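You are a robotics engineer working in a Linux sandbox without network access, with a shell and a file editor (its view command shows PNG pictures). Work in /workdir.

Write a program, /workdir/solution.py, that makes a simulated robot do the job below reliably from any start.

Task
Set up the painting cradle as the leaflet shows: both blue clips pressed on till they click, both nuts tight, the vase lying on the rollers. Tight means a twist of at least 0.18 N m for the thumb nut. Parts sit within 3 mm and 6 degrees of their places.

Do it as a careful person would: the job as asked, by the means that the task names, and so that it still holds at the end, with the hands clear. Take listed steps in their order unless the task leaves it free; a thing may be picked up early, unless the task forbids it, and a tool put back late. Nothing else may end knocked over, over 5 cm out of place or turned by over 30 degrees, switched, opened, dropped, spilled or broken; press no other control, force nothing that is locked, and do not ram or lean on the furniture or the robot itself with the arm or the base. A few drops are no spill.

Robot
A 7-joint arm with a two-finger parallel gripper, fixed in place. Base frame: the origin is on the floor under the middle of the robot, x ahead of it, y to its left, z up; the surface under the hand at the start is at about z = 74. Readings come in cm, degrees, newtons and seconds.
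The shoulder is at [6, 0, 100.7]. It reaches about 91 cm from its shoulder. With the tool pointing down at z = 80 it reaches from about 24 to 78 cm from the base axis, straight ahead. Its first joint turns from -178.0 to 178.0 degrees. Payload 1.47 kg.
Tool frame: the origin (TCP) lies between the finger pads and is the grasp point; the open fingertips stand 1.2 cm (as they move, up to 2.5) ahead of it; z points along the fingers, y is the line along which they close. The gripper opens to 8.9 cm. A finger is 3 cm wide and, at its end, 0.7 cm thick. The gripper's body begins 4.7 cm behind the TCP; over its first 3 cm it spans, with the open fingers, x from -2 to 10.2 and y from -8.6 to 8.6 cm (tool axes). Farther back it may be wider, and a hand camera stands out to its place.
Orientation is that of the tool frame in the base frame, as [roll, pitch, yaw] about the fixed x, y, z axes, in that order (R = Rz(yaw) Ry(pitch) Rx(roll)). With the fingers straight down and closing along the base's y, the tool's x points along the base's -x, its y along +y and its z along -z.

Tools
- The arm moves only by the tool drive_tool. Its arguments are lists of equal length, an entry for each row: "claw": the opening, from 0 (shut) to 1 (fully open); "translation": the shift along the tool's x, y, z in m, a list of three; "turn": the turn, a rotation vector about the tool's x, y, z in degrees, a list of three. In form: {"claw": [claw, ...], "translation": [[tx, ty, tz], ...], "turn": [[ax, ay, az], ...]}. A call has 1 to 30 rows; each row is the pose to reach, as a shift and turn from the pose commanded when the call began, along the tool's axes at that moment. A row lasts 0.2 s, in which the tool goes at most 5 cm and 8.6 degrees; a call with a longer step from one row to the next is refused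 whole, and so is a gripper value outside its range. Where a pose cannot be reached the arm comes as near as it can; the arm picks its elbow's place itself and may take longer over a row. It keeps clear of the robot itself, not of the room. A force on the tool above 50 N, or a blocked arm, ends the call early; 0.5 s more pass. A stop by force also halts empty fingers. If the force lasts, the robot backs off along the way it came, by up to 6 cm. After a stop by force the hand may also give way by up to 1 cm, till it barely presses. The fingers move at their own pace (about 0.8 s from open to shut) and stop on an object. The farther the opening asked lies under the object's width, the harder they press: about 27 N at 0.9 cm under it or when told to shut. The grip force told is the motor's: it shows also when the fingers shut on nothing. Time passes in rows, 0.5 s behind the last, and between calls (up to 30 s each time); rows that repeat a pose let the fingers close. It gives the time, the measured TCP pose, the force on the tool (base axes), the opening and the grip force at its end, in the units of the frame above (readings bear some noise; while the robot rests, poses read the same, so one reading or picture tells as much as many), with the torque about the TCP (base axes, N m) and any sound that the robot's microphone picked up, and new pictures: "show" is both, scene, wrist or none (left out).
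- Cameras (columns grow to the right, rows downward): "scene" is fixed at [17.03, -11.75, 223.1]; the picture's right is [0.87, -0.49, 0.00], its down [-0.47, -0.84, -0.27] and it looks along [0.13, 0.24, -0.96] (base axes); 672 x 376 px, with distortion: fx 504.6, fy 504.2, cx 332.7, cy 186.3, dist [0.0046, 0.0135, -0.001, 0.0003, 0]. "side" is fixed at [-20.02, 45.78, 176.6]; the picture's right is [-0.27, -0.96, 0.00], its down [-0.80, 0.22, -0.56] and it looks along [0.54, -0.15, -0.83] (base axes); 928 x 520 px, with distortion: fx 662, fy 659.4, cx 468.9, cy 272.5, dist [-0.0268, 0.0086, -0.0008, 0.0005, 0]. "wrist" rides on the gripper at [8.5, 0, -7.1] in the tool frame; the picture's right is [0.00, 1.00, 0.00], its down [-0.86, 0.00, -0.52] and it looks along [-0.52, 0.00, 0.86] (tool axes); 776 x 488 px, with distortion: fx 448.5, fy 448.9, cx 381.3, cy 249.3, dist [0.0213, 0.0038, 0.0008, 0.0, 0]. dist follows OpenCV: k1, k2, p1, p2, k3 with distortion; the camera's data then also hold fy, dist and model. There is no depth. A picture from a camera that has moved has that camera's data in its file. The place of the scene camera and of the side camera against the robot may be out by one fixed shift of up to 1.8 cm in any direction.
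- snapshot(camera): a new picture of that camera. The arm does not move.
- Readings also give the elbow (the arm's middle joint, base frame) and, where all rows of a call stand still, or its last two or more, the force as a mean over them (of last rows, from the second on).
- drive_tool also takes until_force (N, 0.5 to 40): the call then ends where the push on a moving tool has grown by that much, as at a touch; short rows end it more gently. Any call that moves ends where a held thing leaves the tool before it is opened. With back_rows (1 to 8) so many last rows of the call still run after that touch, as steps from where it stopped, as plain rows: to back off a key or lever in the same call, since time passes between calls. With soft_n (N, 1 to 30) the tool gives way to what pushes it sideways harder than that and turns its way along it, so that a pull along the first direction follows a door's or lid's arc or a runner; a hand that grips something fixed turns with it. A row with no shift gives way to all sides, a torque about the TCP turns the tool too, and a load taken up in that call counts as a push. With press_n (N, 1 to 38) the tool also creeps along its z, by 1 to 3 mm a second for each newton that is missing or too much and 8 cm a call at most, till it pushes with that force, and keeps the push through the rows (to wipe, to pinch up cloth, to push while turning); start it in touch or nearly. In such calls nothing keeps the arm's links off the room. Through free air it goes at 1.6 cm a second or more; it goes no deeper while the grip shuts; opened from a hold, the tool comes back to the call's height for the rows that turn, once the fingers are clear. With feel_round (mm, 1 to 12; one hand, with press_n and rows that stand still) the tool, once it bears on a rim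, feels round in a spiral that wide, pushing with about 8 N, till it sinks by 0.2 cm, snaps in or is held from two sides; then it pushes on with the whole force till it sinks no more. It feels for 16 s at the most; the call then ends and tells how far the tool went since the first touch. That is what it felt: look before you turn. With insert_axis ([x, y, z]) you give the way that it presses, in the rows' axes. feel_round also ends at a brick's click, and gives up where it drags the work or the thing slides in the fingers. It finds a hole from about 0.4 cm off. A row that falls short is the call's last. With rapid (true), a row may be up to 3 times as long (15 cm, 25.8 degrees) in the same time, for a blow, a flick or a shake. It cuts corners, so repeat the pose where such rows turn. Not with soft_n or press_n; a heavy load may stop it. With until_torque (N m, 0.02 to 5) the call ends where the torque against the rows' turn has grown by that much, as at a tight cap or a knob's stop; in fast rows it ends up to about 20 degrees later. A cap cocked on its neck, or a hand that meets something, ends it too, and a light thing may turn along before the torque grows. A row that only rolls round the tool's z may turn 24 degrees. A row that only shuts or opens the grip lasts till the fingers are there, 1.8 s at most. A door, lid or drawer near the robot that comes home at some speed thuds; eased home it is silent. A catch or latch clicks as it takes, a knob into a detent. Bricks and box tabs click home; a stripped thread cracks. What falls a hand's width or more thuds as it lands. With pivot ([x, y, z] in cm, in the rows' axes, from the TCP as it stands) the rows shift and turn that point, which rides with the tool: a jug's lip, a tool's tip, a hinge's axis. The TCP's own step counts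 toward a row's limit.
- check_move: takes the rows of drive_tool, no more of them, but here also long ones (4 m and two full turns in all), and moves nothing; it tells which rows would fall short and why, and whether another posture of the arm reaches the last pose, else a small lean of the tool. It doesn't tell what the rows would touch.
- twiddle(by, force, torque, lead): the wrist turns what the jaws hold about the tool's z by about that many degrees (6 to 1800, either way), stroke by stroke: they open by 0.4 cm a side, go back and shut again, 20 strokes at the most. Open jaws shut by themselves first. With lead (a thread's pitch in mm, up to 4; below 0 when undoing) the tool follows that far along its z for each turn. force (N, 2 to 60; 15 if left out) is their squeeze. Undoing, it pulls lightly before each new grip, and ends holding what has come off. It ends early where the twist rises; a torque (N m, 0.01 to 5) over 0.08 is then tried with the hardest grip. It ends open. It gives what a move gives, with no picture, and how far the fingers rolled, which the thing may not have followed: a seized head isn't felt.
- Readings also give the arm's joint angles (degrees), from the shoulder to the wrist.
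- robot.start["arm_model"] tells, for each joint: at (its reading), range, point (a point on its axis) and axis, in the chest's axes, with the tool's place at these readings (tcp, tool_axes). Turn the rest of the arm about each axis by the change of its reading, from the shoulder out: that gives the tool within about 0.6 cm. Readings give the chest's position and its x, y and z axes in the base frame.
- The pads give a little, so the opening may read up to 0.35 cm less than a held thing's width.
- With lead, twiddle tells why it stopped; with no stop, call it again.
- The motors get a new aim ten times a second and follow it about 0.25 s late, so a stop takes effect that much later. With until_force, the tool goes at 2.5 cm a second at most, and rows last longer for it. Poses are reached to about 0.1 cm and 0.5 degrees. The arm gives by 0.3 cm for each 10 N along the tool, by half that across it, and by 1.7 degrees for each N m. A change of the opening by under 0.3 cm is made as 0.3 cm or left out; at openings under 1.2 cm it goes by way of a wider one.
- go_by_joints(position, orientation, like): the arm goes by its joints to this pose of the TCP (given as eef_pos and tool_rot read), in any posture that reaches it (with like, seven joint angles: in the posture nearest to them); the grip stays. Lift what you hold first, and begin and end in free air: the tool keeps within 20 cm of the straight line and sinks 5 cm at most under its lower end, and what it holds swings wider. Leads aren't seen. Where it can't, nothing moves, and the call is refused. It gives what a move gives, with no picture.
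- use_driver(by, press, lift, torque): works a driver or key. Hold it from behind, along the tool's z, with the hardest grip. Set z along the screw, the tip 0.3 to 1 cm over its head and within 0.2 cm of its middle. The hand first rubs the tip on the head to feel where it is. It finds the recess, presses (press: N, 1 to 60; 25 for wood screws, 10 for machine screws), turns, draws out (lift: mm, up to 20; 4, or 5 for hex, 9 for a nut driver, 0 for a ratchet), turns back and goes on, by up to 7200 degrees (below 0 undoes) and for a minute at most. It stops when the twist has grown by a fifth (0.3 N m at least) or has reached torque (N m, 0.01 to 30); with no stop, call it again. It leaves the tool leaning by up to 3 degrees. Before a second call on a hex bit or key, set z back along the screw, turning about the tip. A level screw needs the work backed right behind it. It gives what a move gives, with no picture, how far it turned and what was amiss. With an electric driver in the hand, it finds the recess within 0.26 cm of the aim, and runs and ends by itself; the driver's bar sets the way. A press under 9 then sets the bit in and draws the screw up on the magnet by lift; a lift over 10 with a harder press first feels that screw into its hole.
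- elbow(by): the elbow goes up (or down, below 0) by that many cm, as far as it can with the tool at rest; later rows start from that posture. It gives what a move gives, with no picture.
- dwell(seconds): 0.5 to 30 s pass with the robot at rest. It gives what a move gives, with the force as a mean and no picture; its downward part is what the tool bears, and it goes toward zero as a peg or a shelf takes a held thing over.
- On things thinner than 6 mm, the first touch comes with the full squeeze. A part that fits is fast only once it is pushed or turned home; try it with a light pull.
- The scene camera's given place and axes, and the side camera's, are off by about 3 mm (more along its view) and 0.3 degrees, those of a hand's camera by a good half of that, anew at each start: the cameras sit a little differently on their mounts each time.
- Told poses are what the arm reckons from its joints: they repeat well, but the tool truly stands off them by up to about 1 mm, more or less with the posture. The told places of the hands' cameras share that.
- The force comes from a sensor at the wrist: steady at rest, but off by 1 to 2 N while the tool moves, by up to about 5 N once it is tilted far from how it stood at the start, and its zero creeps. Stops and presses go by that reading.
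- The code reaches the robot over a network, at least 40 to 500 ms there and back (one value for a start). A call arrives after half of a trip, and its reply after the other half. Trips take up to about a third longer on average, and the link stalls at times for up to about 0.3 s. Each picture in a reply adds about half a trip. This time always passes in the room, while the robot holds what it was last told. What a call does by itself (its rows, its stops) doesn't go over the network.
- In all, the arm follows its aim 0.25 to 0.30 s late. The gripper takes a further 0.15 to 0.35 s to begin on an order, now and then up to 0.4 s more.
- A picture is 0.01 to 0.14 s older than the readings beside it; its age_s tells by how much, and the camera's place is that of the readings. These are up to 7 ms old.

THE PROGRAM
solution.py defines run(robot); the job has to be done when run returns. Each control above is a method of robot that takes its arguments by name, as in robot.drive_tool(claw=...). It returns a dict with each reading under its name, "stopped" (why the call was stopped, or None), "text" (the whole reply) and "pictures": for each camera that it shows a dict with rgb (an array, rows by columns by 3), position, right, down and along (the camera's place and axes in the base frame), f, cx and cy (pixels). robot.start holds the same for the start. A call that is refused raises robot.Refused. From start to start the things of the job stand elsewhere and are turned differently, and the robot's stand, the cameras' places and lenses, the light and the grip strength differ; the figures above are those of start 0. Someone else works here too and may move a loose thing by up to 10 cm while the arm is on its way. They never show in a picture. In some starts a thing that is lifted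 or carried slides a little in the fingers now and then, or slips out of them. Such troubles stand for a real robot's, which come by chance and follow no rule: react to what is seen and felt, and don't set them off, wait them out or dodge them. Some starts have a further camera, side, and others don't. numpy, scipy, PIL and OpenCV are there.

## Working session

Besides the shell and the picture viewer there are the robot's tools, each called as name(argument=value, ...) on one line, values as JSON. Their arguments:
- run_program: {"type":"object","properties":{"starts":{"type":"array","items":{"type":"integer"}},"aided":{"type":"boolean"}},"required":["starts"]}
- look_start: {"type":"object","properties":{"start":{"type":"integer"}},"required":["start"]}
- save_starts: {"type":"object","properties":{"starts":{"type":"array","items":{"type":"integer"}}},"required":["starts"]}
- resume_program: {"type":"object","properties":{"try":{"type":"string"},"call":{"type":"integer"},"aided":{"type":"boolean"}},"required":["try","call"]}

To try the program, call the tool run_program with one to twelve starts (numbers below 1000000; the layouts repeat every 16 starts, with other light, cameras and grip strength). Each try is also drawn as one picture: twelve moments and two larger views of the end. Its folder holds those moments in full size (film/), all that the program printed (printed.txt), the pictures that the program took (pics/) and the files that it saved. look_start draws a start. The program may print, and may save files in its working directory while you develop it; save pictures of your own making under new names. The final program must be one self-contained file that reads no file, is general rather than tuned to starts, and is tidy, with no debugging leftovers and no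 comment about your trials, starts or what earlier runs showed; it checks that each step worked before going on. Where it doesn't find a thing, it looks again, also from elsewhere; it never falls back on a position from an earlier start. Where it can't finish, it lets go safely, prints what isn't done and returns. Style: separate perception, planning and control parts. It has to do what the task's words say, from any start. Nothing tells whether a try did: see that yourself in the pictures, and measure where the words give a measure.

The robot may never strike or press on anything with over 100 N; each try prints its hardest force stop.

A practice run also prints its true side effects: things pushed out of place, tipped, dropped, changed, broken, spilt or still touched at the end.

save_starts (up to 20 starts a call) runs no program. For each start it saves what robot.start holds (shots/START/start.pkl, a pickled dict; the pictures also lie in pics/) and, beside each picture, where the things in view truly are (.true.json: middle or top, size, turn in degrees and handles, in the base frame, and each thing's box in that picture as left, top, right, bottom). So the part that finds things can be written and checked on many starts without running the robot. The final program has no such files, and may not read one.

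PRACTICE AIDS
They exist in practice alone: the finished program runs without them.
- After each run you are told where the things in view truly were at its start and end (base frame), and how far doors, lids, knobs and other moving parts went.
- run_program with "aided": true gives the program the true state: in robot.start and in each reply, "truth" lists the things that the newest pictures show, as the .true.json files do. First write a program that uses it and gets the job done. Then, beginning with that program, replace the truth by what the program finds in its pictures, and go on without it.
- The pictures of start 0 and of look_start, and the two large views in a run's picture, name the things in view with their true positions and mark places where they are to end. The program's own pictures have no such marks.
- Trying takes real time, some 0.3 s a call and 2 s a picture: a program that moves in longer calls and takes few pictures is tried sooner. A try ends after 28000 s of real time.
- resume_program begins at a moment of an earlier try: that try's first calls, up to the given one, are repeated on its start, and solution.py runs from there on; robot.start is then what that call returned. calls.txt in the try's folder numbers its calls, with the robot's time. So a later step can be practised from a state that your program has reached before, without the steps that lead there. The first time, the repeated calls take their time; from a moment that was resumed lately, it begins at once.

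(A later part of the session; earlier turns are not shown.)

View /workdir/tmp/a.png

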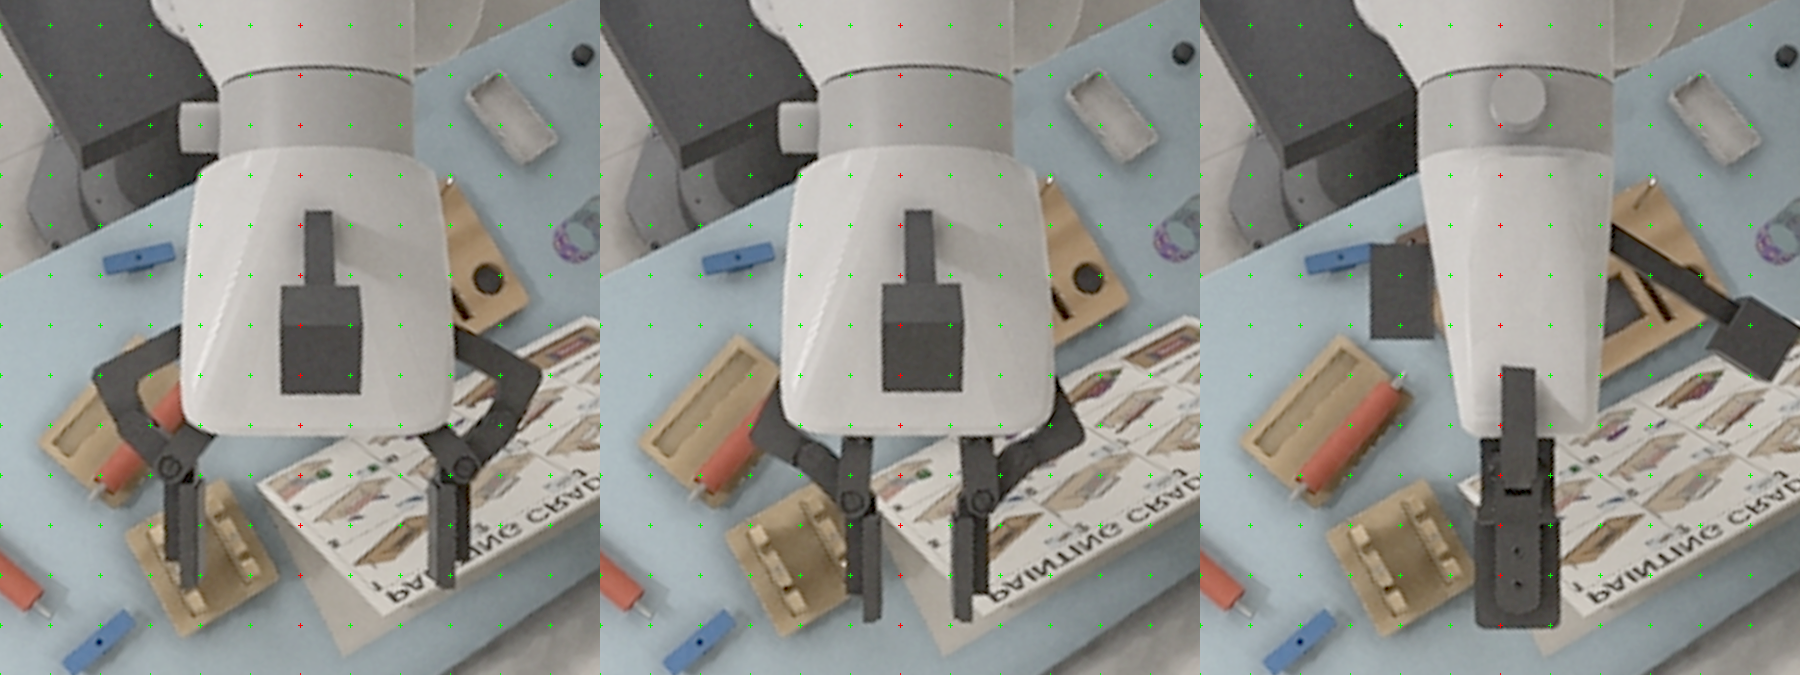

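```bash
cd /workdir; time python3 tmp/dim.py
```

```text
cradle base dims [ 2.069  1.093  1.9    7.51   2.169  0.647  4.583  5.603  2.846  2.191 12.106  4.002  1.874  0.985 14.972  8.473] sd [0.007 0.006 0.006 0.002 0.007 0.003 0.007 0.004 0.003 0.004 0.005 0.006 0.004 0.01  0.004 0.003] pose [-0.009  0.03  -0.    -0.044] in 0.89 4130
slotted cheek dims [5.912 4.407 0.283 2.203 0.42  0.578 4.426] sd [0.006 0.017 0.006 0.004 0.004 0.002 0.005] pose [-0.013  0.13  -0.    -0.153 -0.001  0.091  0.    -0.137] in 0.65 2153
rubber roller dims [1.405 6.364] sd [0.003 0.008] pose [-0.047 -0.033  0.    -0.093 -0.087  0.267  0.     0.279] in 0.78 565
keeper clip dims [3.8   0.968 1.076 1.793 1.402 0.968 0.324] sd [0.005 0.004 0.01  0.007 0.012 0.006 0.007] pose [ 0.089 -0.045  0.     0.377  0.194 -0.074  0.    -0.059] in 0.86 816
hand rest dims [12.768  1.319  0.734  1.2    0.432 11.057] sd [0.011 0.004 0.039 0.009 0.008 0.012] pose [-0.049  0.004  0.    -0.217] in 0.63 753
drip pan dims [5.429 2.705 0.573 1.781] sd [0.006 0.004 0.024 0.014] pose [-0.011  0.049  0.     0.21 ] in 0.93 503
thumb nut dims [1.256 1.356 0.655] sd [0.005 0.017 0.046] pose [ 0.026  0.002  0.    -0.183  0.007 -0.009  0.     0.322] in 0.84 319
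rest pillar dims [1.108] sd [0.005] pose [ 0.116  0.001  0.    -0.147  0.016  0.039 -0.     0.156] in 0.99 107
vase dims [2.526 0.556 4.   ] sd [0.007 0.022 0.3  ] pose [ 0.076  0.048  0.    -0.267] in 0.54 258
real	0m3.768s
user	0m4.264s
sys	0m0.218s
```

View /workdir/tmp/a.png

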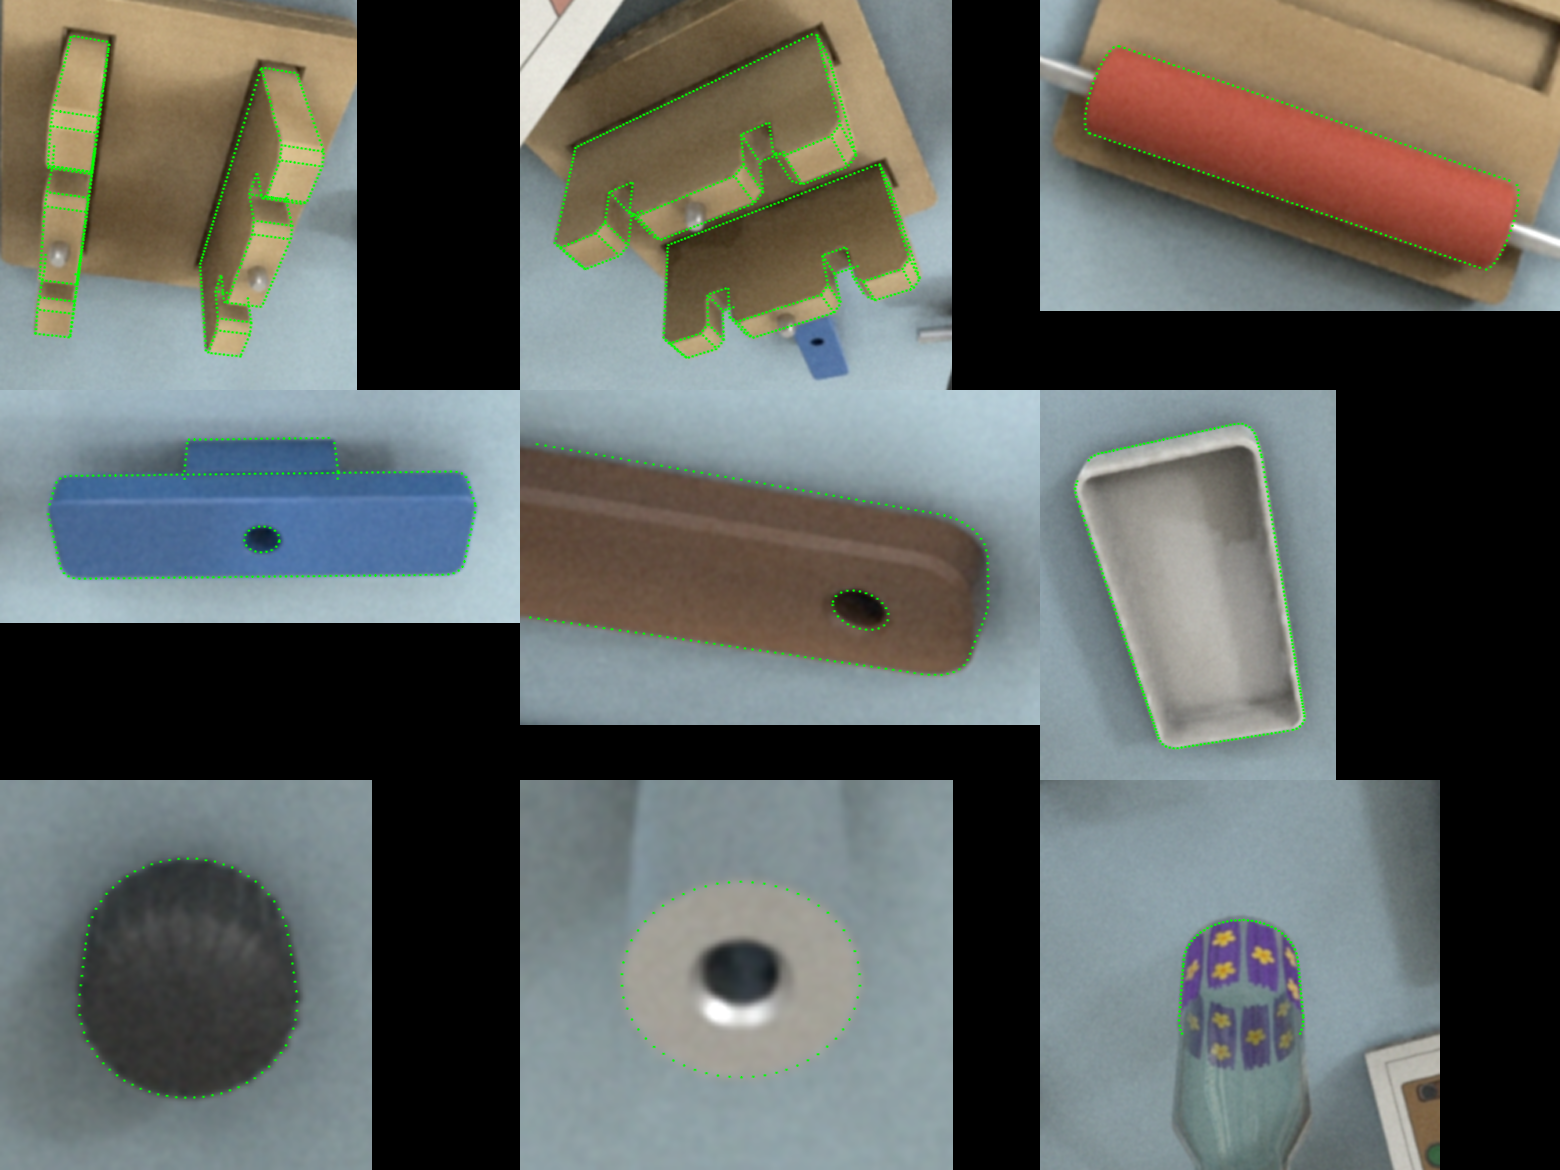

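```bash
cd /workdir && cat src/10_geometry.py src/20_models.py
```

```text
"""Sets up the painting cradle in the order of its leaflet.

Units are centimetres, degrees and newtons; a pose is a 4 x 4 matrix.
Sections: geometry, models, perception, planning, control, the job.
"""
import itertools
from dataclasses import dataclass, field
from functools import lru_cache

import cv2
import numpy as np
from numpy.linalg import inv, norm
from scipy.spatial import ConvexHull
from scipy.spatial.transform import Rotation


class Trouble(Exception):
    """A step did not go as planned; it may be tried again."""


# ======================================================================
# Geometry
# ======================================================================

UP = np.array([0.0, 0.0, 1.0])


def frame(x=0.0, y=0.0, z=0.0, yaw=0.0, pitch=0.0, roll=0.0):
    pose = np.eye(4)
    pose[:3, :3] = Rotation.from_euler("xyz", [roll, pitch, yaw], degrees=True).as_matrix()
    pose[:3, 3] = x, y, z
    return pose


def nudge(change):
    """The pose for a shift and a rotation vector, six numbers in all."""
    pose = np.eye(4)
    pose[:3, :3] = cv2.Rodrigues(np.radians(np.asarray(change[3:], float)))[0]
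    pose[:3, 3] = change[:3]
    return pose


def difference(start, end):
    """Shift and rotation vector from one pose to another, in the first one's axes."""
    step = inv(start) @ end
    return np.r_[step[:3, 3], Rotation.from_matrix(step[:3, :3]).as_rotvec(degrees=True)]


def shifted(pose, x=0.0, y=0.0, z=0.0):
    """The pose moved along the room's axes."""
    moved = pose.copy()
    moved[:3, 3] += x, y, z
    return moved


def apply(pose, points):
    return np.asarray(points, float) @ pose[:3, :3].T + pose[:3, 3]


def unit(vectors):
    return vectors / (norm(vectors, axis=-1, keepdims=True) + 1e-12)


def dot(a, b):
    return np.sum(a * b, axis=-1)


def heading(vector):
    return np.degrees(np.arctan2(vector[1], vector[0]))


def wrap(angle):
    return (angle + 180.0) % 360.0 - 180.0


def gap(a, b):
    """Level distance between two poses."""
    return norm(a[:2, 3] - b[:2, 3])


def straight(start, end, step=3.5, turn=7.0):
    """Poses on the line from start (left out) to end."""
    change = difference(start, end)
    count = int(np.ceil(max(norm(change[:3]) / step, norm(change[3:]) / turn, 1e-6)))
    return [start @ nudge(change * k / count) for k in range(1, count + 1)]


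def circle(radius, z, x=0.0, y=0.0, count=32):
    angle = np.arange(count) * 2 * np.pi / count
    return np.c_[x + radius * np.cos(angle), y + radius * np.sin(angle), np.full(count, z)]


def oblong(half_x, half_y, z, radius=0.0, x=0.0, y=0.0):
    """Counterclockwise outline of a rectangle with round corners."""
    points = []
    for quarter, (sx, sy) in enumerate([(1, 1), (-1, 1), (-1, -1), (1, -1)]):
        for angle in np.radians(90 * quarter + np.linspace(0, 90, 5 if radius else 1)):
            points.append([x + sx * (half_x - radius) + radius * np.cos(angle),
                           y + sy * (half_y - radius) + radius * np.sin(angle), z])
    return np.array(points)


def box(xs, ys, zs):
    return np.array(list(itertools.product(xs, ys, zs)), float)


def drum(profile, x=0.0, y=0.0):
    """Corner points of a convex body of revolution, from (radius, height) pairs."""
    return np.vstack([circle(radius, z, x, y, 12) for radius, z in profile])


class Solids:
    """A set of convex bodies, each given by its bounding planes."""

    def __init__(self, bodies=()):
        self.bodies = list(bodies)
        self.planes = np.vstack(self.bodies) if self.bodies else np.zeros((0, 4))
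        self.first = np.cumsum([0] + [len(body) for body in self.bodies[:-1]])

    @classmethod
    def around(cls, point_sets):
        return cls(np.unique(ConvexHull(points).equations.round(6), axis=0) for points in point_sets)

    def at(self, pose):
        back = inv(pose)
        return Solids(body @ back for body in self.bodies)

    def grown(self, margin):
        return Solids(body - [0, 0, 0, margin] for body in self.bodies)

    def __add__(self, other):
        return Solids(self.bodies + other.bodies)

    def _heights(self, points):
        return points @ self.planes[:, :3].T + self.planes[:, 3]

    def distance(self, points):
        """A lower bound of each point's distance to the bodies; negative inside."""
        if not self.bodies:
            return np.full(points.shape[:-1], np.inf)
        return np.maximum.reduceat(self._heights(points), self.first, axis=-1).min(axis=-1)

    def hide(self, eye, points):
        """Whether a body stands between the eye and each point."""
        if not self.bodies or not len(points):
            return np.zeros(len(points), bool)
        near = self._heights(eye)
        slope = self._heights(points) - near
        slope[np.abs(slope) < 1e-9] = 1e-9
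        cut = -near / slope
        enter = np.maximum.reduceat(np.where(slope < 0, cut, 0.0), self.first, axis=1)
        leave = np.minimum.reduceat(np.where(slope > 0, cut, 1.0), self.first, axis=1)
        return (np.maximum(enter, 0.0) < np.minimum(leave, 1.0)).any(axis=1)


OUTLINE, CREASE, BORDER = 0, 1, 2


@dataclass
class Edges:
    """Directed edges with the normals of the faces on their left and right.

    An OUTLINE edge shows only against the background, a CREASE also between its two
    faces, and a BORDER has the part's colour on its left face alone.
    """
    start: np.ndarray
    end: np.ndarray
    left: np.ndarray
    right: np.ndarray
    style: np.ndarray

    def at(self, pose):
        turn = pose[:3, :3].T
        return Edges(apply(pose, self.start), apply(pose, self.end),
                     self.left @ turn, self.right @ turn, self.style)

    def __add__(self, other):
        return Edges(*(np.concatenate(pair) for pair in zip(vars(self).values(), vars(other).values())))


def loft(rings, styles=None, ribs=OUTLINE, hollow=False):
    """Edges of a body, or a hollow in a level top, through counterclockwise rings, lowest first."""
    rings = np.array(rings)[:, ::-1] if hollow else np.array(rings)
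    ahead = np.roll(rings, -1, axis=1)
    along = ahead - rings
    sides = unit(np.cross(along[:-1] + along[1:], rings[1:] + ahead[1:] - rings[:-1] - ahead[:-1]))
    top = np.tile(UP, (1, rings.shape[1], 1))
    faces = np.concatenate([top if hollow else -top, sides, top])
    level = Edges(*(a.reshape(-1, 3) for a in (rings, ahead, faces[1:], faces[:-1])),
                  np.repeat(styles or [OUTLINE] * len(rings), rings.shape[1]))
    rising = Edges(*(a.reshape(-1, 3) for a in (rings[:-1], rings[1:], np.roll(sides, 1, axis=1), sides)),
                   np.full(sides.shape[0] * sides.shape[1], ribs))
    return level + rising


def lathe(profile, styles=None, x=0.0, y=0.0, hollow=False):
    return loft([circle(radius, z, x, y) for radius, z in profile], styles, hollow=hollow)


def patch(outline, hole=False):
    """The border of a flat, level area of the part's colour, or of a hole in it."""
    outline = outline[::-1] if hole else outline
    normals = np.tile(UP, (len(outline), 1))
    return Edges(outline, np.roll(outline, -1, axis=0), normals, normals, np.full(len(outline), BORDER))


# ======================================================================
# Models: the parts, their places on the cradle, the hand
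# ======================================================================

@dataclass(eq=False)
class Kind:
    """A kind of part. Its origin is under its middle, x runs along a long part."""
    name: str
    colour: str
    edges: Edges
    bodies: list
    width: float = 0.0          # between the jaws
    hold: tuple = (0, 0, 0)     # the point that the pads take
    axis: int = None            # the axis that it is round about

    def __post_init__(self):
        self.solids = Solids.around(self.bodies)
        self.corners = np.vstack(self.bodies)
        self.middle = (self.corners.min(axis=0) + self.corners.max(axis=0)) / 2
        self.skin = np.vstack([skin_points(body) for body in self.bodies])


def skin_points(body, spacing=1.2):
    """Evenly spread points on the edges of a convex body."""
    pairs = {tuple(sorted(pair)) for face in ConvexHull(body).simplices
             for pair in itertools.combinations(face, 2)}
    points = np.vstack([np.linspace(body[i], body[j], int(norm(body[i] - body[j]) / spacing) + 2)
                        for i, j in sorted(pairs)])
    return points[np.unique(np.round(points / spacing), axis=0, return_index=True)[1]]


BASE_TOP, POCKET_FLOOR, STUD_TOP = 2.1, 1.1, 10.1
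CRADLE_Y, CHEEK_X, NOTCH_X, CHEEK_TOP, AXLE_Z = 2.2, 7.5, 2.2, 5.8, 4.7
STUD_X, STUD_Y, CUP_X, CUP_Y = 11.0, -6.2, 12.1, 4.0
CLIP_SKIRT, ROLLER_RADIUS, VASE_RADIUS = 1.0, 1.4, 2.5
LYING = frame(pitch=90)


def model_base():
    edges = loft([oblong(15, 8.5, z, 0.8) for z in (POCKET_FLOOR, BASE_TOP)])
    throat, styles = BASE_TOP - 0.2, [BORDER, OUTLINE, OUTLINE]
    for x, half_x, half_y in ((-CHEEK_X, 0.63, 4.55), (CHEEK_X, 0.63, 4.55), (0, 5.57, 2.8)):
        edges += loft([oblong(half_x + e, half_y + e, z, 0, x, CRADLE_Y)
                       for e, z in ((0, POCKET_FLOOR), (0, throat), (0.2, BASE_TOP))], styles, hollow=True)
    edges += lathe([(1.86, POCKET_FLOOR), (1.86, throat), (2.06, BASE_TOP)], styles, CUP_X, CUP_Y, True)
    strips = [((-15, 15), (-8.5, -2.4)), ((-15, 15), (6.8, 8.5)), ((-15, -8.2), (-3, 7)),
              ((-6.8, -5.6), (-3, 7)), ((5.6, 6.8), (-3, 7)), ((8.2, 10.2), (-3, 7))]
    bodies = [box(xs, ys, (0, throat)) for xs, ys in strips]
    bodies += [drum([(0.3, BASE_TOP), (0.3, STUD_TOP)], x, STUD_Y) for x in (-STUD_X, STUD_X)]
    return Kind("cradle base", "board", edges, bodies)


def model_pan():
    edges = loft([oblong(5.45, 2.7, z, 0.6) for z in (0, 1.8)])
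    return Kind("drip pan", "white", edges, [box((-5.45, 5.45), (-2.7, 2.7), (0, 1.8))], 5.4, (0, 0, 1.8))


def model_cheek():
    top, low, bevel = CHEEK_TOP, AXLE_Z - 0.4, 0.3
    lands = [(NOTCH_X + 0.45, 4.5), (-NOTCH_X + 0.45, NOTCH_X - 0.45), (-4.5, -NOTCH_X - 0.45)]
    profile, bodies = [(-4.5, 0), (4.5, 0)], [box((-4.5, 4.5), (-0.6, 0.6), (0, low))]
    for index, (left, right) in enumerate(lands):
        land = [(right, low), (right, top - bevel), (right - bevel, top),
                (left + bevel, top), (left, top - bevel), (left, low)]
        profile += land[index == 0:len(land) - (index == 2)]
        bodies.append(np.array([(x, y, z) for x, z in land for y in (-0.6, 0.6)]))
    edges = loft([[(x, z, y) for x, z in profile] for y in (-0.6, 0.6)], [CREASE] * 2, CREASE)
    bodies.append(drum([(0.28, top), (0.2, 6.4)]))
    return Kind("slotted cheek", "beech", edges.at(frame(roll=90)), bodies, 1.2, (0, 0, 4.2))


def model_roller():
    rubber = [(ROLLER_RADIUS, -6.5), (ROLLER_RADIUS, 6.5)]
    bodies = [apply(LYING, drum(profile)) for profile in (rubber, [(0.4, -8.6), (0.4, 8.6)])]
    return Kind("rubber roller", "red", lathe(rubber, [CREASE] * 2).at(LYING), bodies, 2.8, (0, 0, 0), 0)


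def model_clip():
    edges = loft([oblong(3.8, 1.0, z, 0.3) for z in (CLIP_SKIRT, 1.8)]) + patch(circle(0.31, 1.8), hole=True)
    bodies = [box((-3.8, 3.8), (-1, 1), (CLIP_SKIRT, 1.8))]
    for y in (-0.83, 0.83):
        edges += loft([oblong(1.4, 0.17, z, 0, 0, y) for z in (0, CLIP_SKIRT)])
        bodies.append(box((-1.4, 1.4), (y - 0.17, y + 0.17), (0, CLIP_SKIRT)))
    return Kind("keeper clip", "blue", edges, bodies, 2.0, (0, 0, 1.8))


def model_pillar():
    edges = patch(circle(1.1, 5.8))
    return Kind("rest pillar", "steel", edges, [drum([(1.1, 0), (1.1, 5.8)])], 2.2, (0, 0, 4.0), 2)


def model_rest():
    edges = loft([oblong(12.8, 1.4, z, 0.8) for z in (0, 1.2)])
    for x in (-STUD_X, STUD_X):
        edges += patch(circle(0.45, 1.2, x), hole=True)
    return Kind("hand rest", "walnut", edges, [box((-12.8, 12.8), (-1.4, 1.4), (0, 1.2))], 2.8, (0, 0, 1.0))


def model_round(name, colour, profile, hold, bodies=None):
    width = 2 * max(radius for radius, _ in profile)
    return Kind(name, colour, lathe(profile), [drum(p) for p in bodies or [profile]], width, (0, 0, hold), 2)


def model_vase():
    belly = [(VASE_RADIUS, 0), (VASE_RADIUS, 8.4), (1.45, 10.6)]
    neck = [(1.45, 10.6), (2.0, 12.1)]
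    return model_round("vase", "purple", belly[:1] + [(VASE_RADIUS, 4.0)], 6.3, [belly, neck])


def model_leaflet():
    """Origin under the middle of the front edge; the sheet leans back along y."""
    sheet = loft([oblong(21, 14.85, z, 0, 0, 14.85) for z in (-0.2, 0)]).at(frame(z=0.1, roll=63))
    wedge = [(x, y, z) for x in (-21, 21) for y, z in ((0, 0), (13.5, 26.6), (14.2, 26.3), (19.3, 0))]
    return Kind("leaflet", "paper", sheet, [np.array(wedge, float)])


def model_tray(name, half_x, half_y, height):
    edges = loft([oblong(half_x, half_y, z, 0.7) for z in (0, height)])
    return Kind(name, "beech", edges, [box((-half_x, half_x), (-half_y, half_y), (0, height))])


BASE, PAN, CHEEK, ROLLER, CLIP = model_base(), model_pan(), model_cheek(), model_roller(), model_clip()
PILLAR, REST, VASE, LEAFLET = model_pillar(), model_rest(), model_vase(), model_leaflet()
NUT = model_round("thumb nut", "black", [(1.3, 0), (1.3, 1.55), (1.0, 1.8)], 1.6)
CUP = model_round("brush cup", "green", [(1.8, 0), (1.8, 4.8)], 3.4)
ROLLER_TRAY = model_tray("roller holder", 7.6, 5.2, 1.4)
CHEEK_TRAY = model_tray("cheek holder", 6.0, 5.5, 2.0)


@dataclass(eq=False)
class Part:
    kind: Kind
    pose: np.ndarray
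    score: float = 1.0

    @property
    def solids(self):
        return self.kind.solids.at(self.pose)

    @property
    def middle(self):
        return apply(self.pose, self.kind.middle)

    @property
    def bottom(self):
        return apply(self.pose, self.kind.corners)[:, 2].min()


@dataclass(eq=False)
class Step:
    """One part's place on the base, as the leaflet shows it."""
    kind: Kind
    place: np.ndarray
    travel: float       # from where the part meets its guides to its place
    floor: float        # how near the table the fingertips may come there


def leaflet_steps():
    axle = POCKET_FLOOR + AXLE_Z
    clip = POCKET_FLOOR + CHEEK_TOP - CLIP_SKIRT
    rest = BASE_TOP + 5.8
    vase = axle + np.sqrt((ROLLER_RADIUS + VASE_RADIUS) ** 2 - NOTCH_X ** 2)
    sides = (-1, 1)
    return ([Step(PAN, frame(0, CRADLE_Y, POCKET_FLOOR), 1.0, BASE_TOP + 0.12)]
            + [Step(CHEEK, frame(s * CHEEK_X, CRADLE_Y, POCKET_FLOOR, 90), 1.0, 3.5) for s in sides]
            + [Step(ROLLER, frame(0, CRADLE_Y + s * NOTCH_X, axle), 1.5, 3.5) for s in sides]
            + [Step(CLIP, frame(s * CHEEK_X, CRADLE_Y, clip, 90), 1.0, axle + 1.2) for s in sides]
            + [Step(PILLAR, frame(s * STUD_X, STUD_Y, BASE_TOP), STUD_TOP - BASE_TOP, 3.0) for s in sides]
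            + [Step(REST, frame(0, STUD_Y, rest), STUD_TOP - rest, rest)]
            + [Step(NUT, frame(s * STUD_X, STUD_Y, rest + 1.2), 1.0, rest + 1.6) for s in sides]
            + [Step(CUP, frame(CUP_X, CUP_Y, POCKET_FLOOR), 1.0, BASE_TOP + 0.5)]
            + [Step(VASE, frame(-6.05, CRADLE_Y, vase) @ LYING, 1.0, axle + 1.6)])


FULL_OPENING = 8.88


def fingertip(opening):
    """How far the fingertips stand ahead of the TCP; they swing on links 5.5 cm long."""
    return np.sqrt(5.5 ** 2 - (3.55 - (FULL_OPENING - opening) / 2) ** 2) - 3.0


def hand_balls(opening):
    """Balls (x, y, z, radius) that fill the hand, in the tool's frame."""
    tip, inner = fingertip(opening), opening / 2
    knuckle = np.array([0, 5.8 + 0.24 * opening, tip - 6.8 - 0.17 * opening, 1.0])
    half = [(x, inner + 0.35, tip - back, 0.35) for x in (-1.15, 0, 1.15) for back in np.arange(0.35, 4.3, 0.75)]
    half += [(0, inner + 0.6, tip - back, 0.6) for back in (1.6, 2.6, 3.6)]
    half += list(np.linspace([0, inner + 0.9, tip - 4.8, 1.0], knuckle, 4))
    half += [(0, 3.3, -6.9, 2.2), (0, 1.1, -6.9, 2.2), (0, 2.4, -10.0, 3.0), (0, 1.5, -14.0, 4.0)]
    rest = [(9.4, 0, -8.6, 2.3), (6.8, 0, -10.8, 1.1), (4.6, 0, -12.2, 1.1), (-4.0, 0, -10.5, 2.8),
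            (0, 0, -18.0, 5.5), (0, 0, -24.0, 5.5)]
    return np.vstack([half, np.array(half) * [1, -1, 1, 1], rest])


@lru_cache(maxsize=None)
def finger_solids(opening):
    """What the fingers hide from the hand's camera, in the tool's frame."""
    tip, inner = fingertip(opening), opening / 2
    return Solids.around(box(xs, side * (inner + np.array(ys)), tip - np.array(zs)) for side in (-1, 1)
                         for xs, ys, zs in (((-1.6, 1.6), (0, 0.75), (0, 4.4)),
                                            ((-1.0, 1.0), (0, 1.3), (0.7, 4.4)),
                                            ((-1.6, 1.6), (-0.1, 2.2), (4.0, 8.0))))
```

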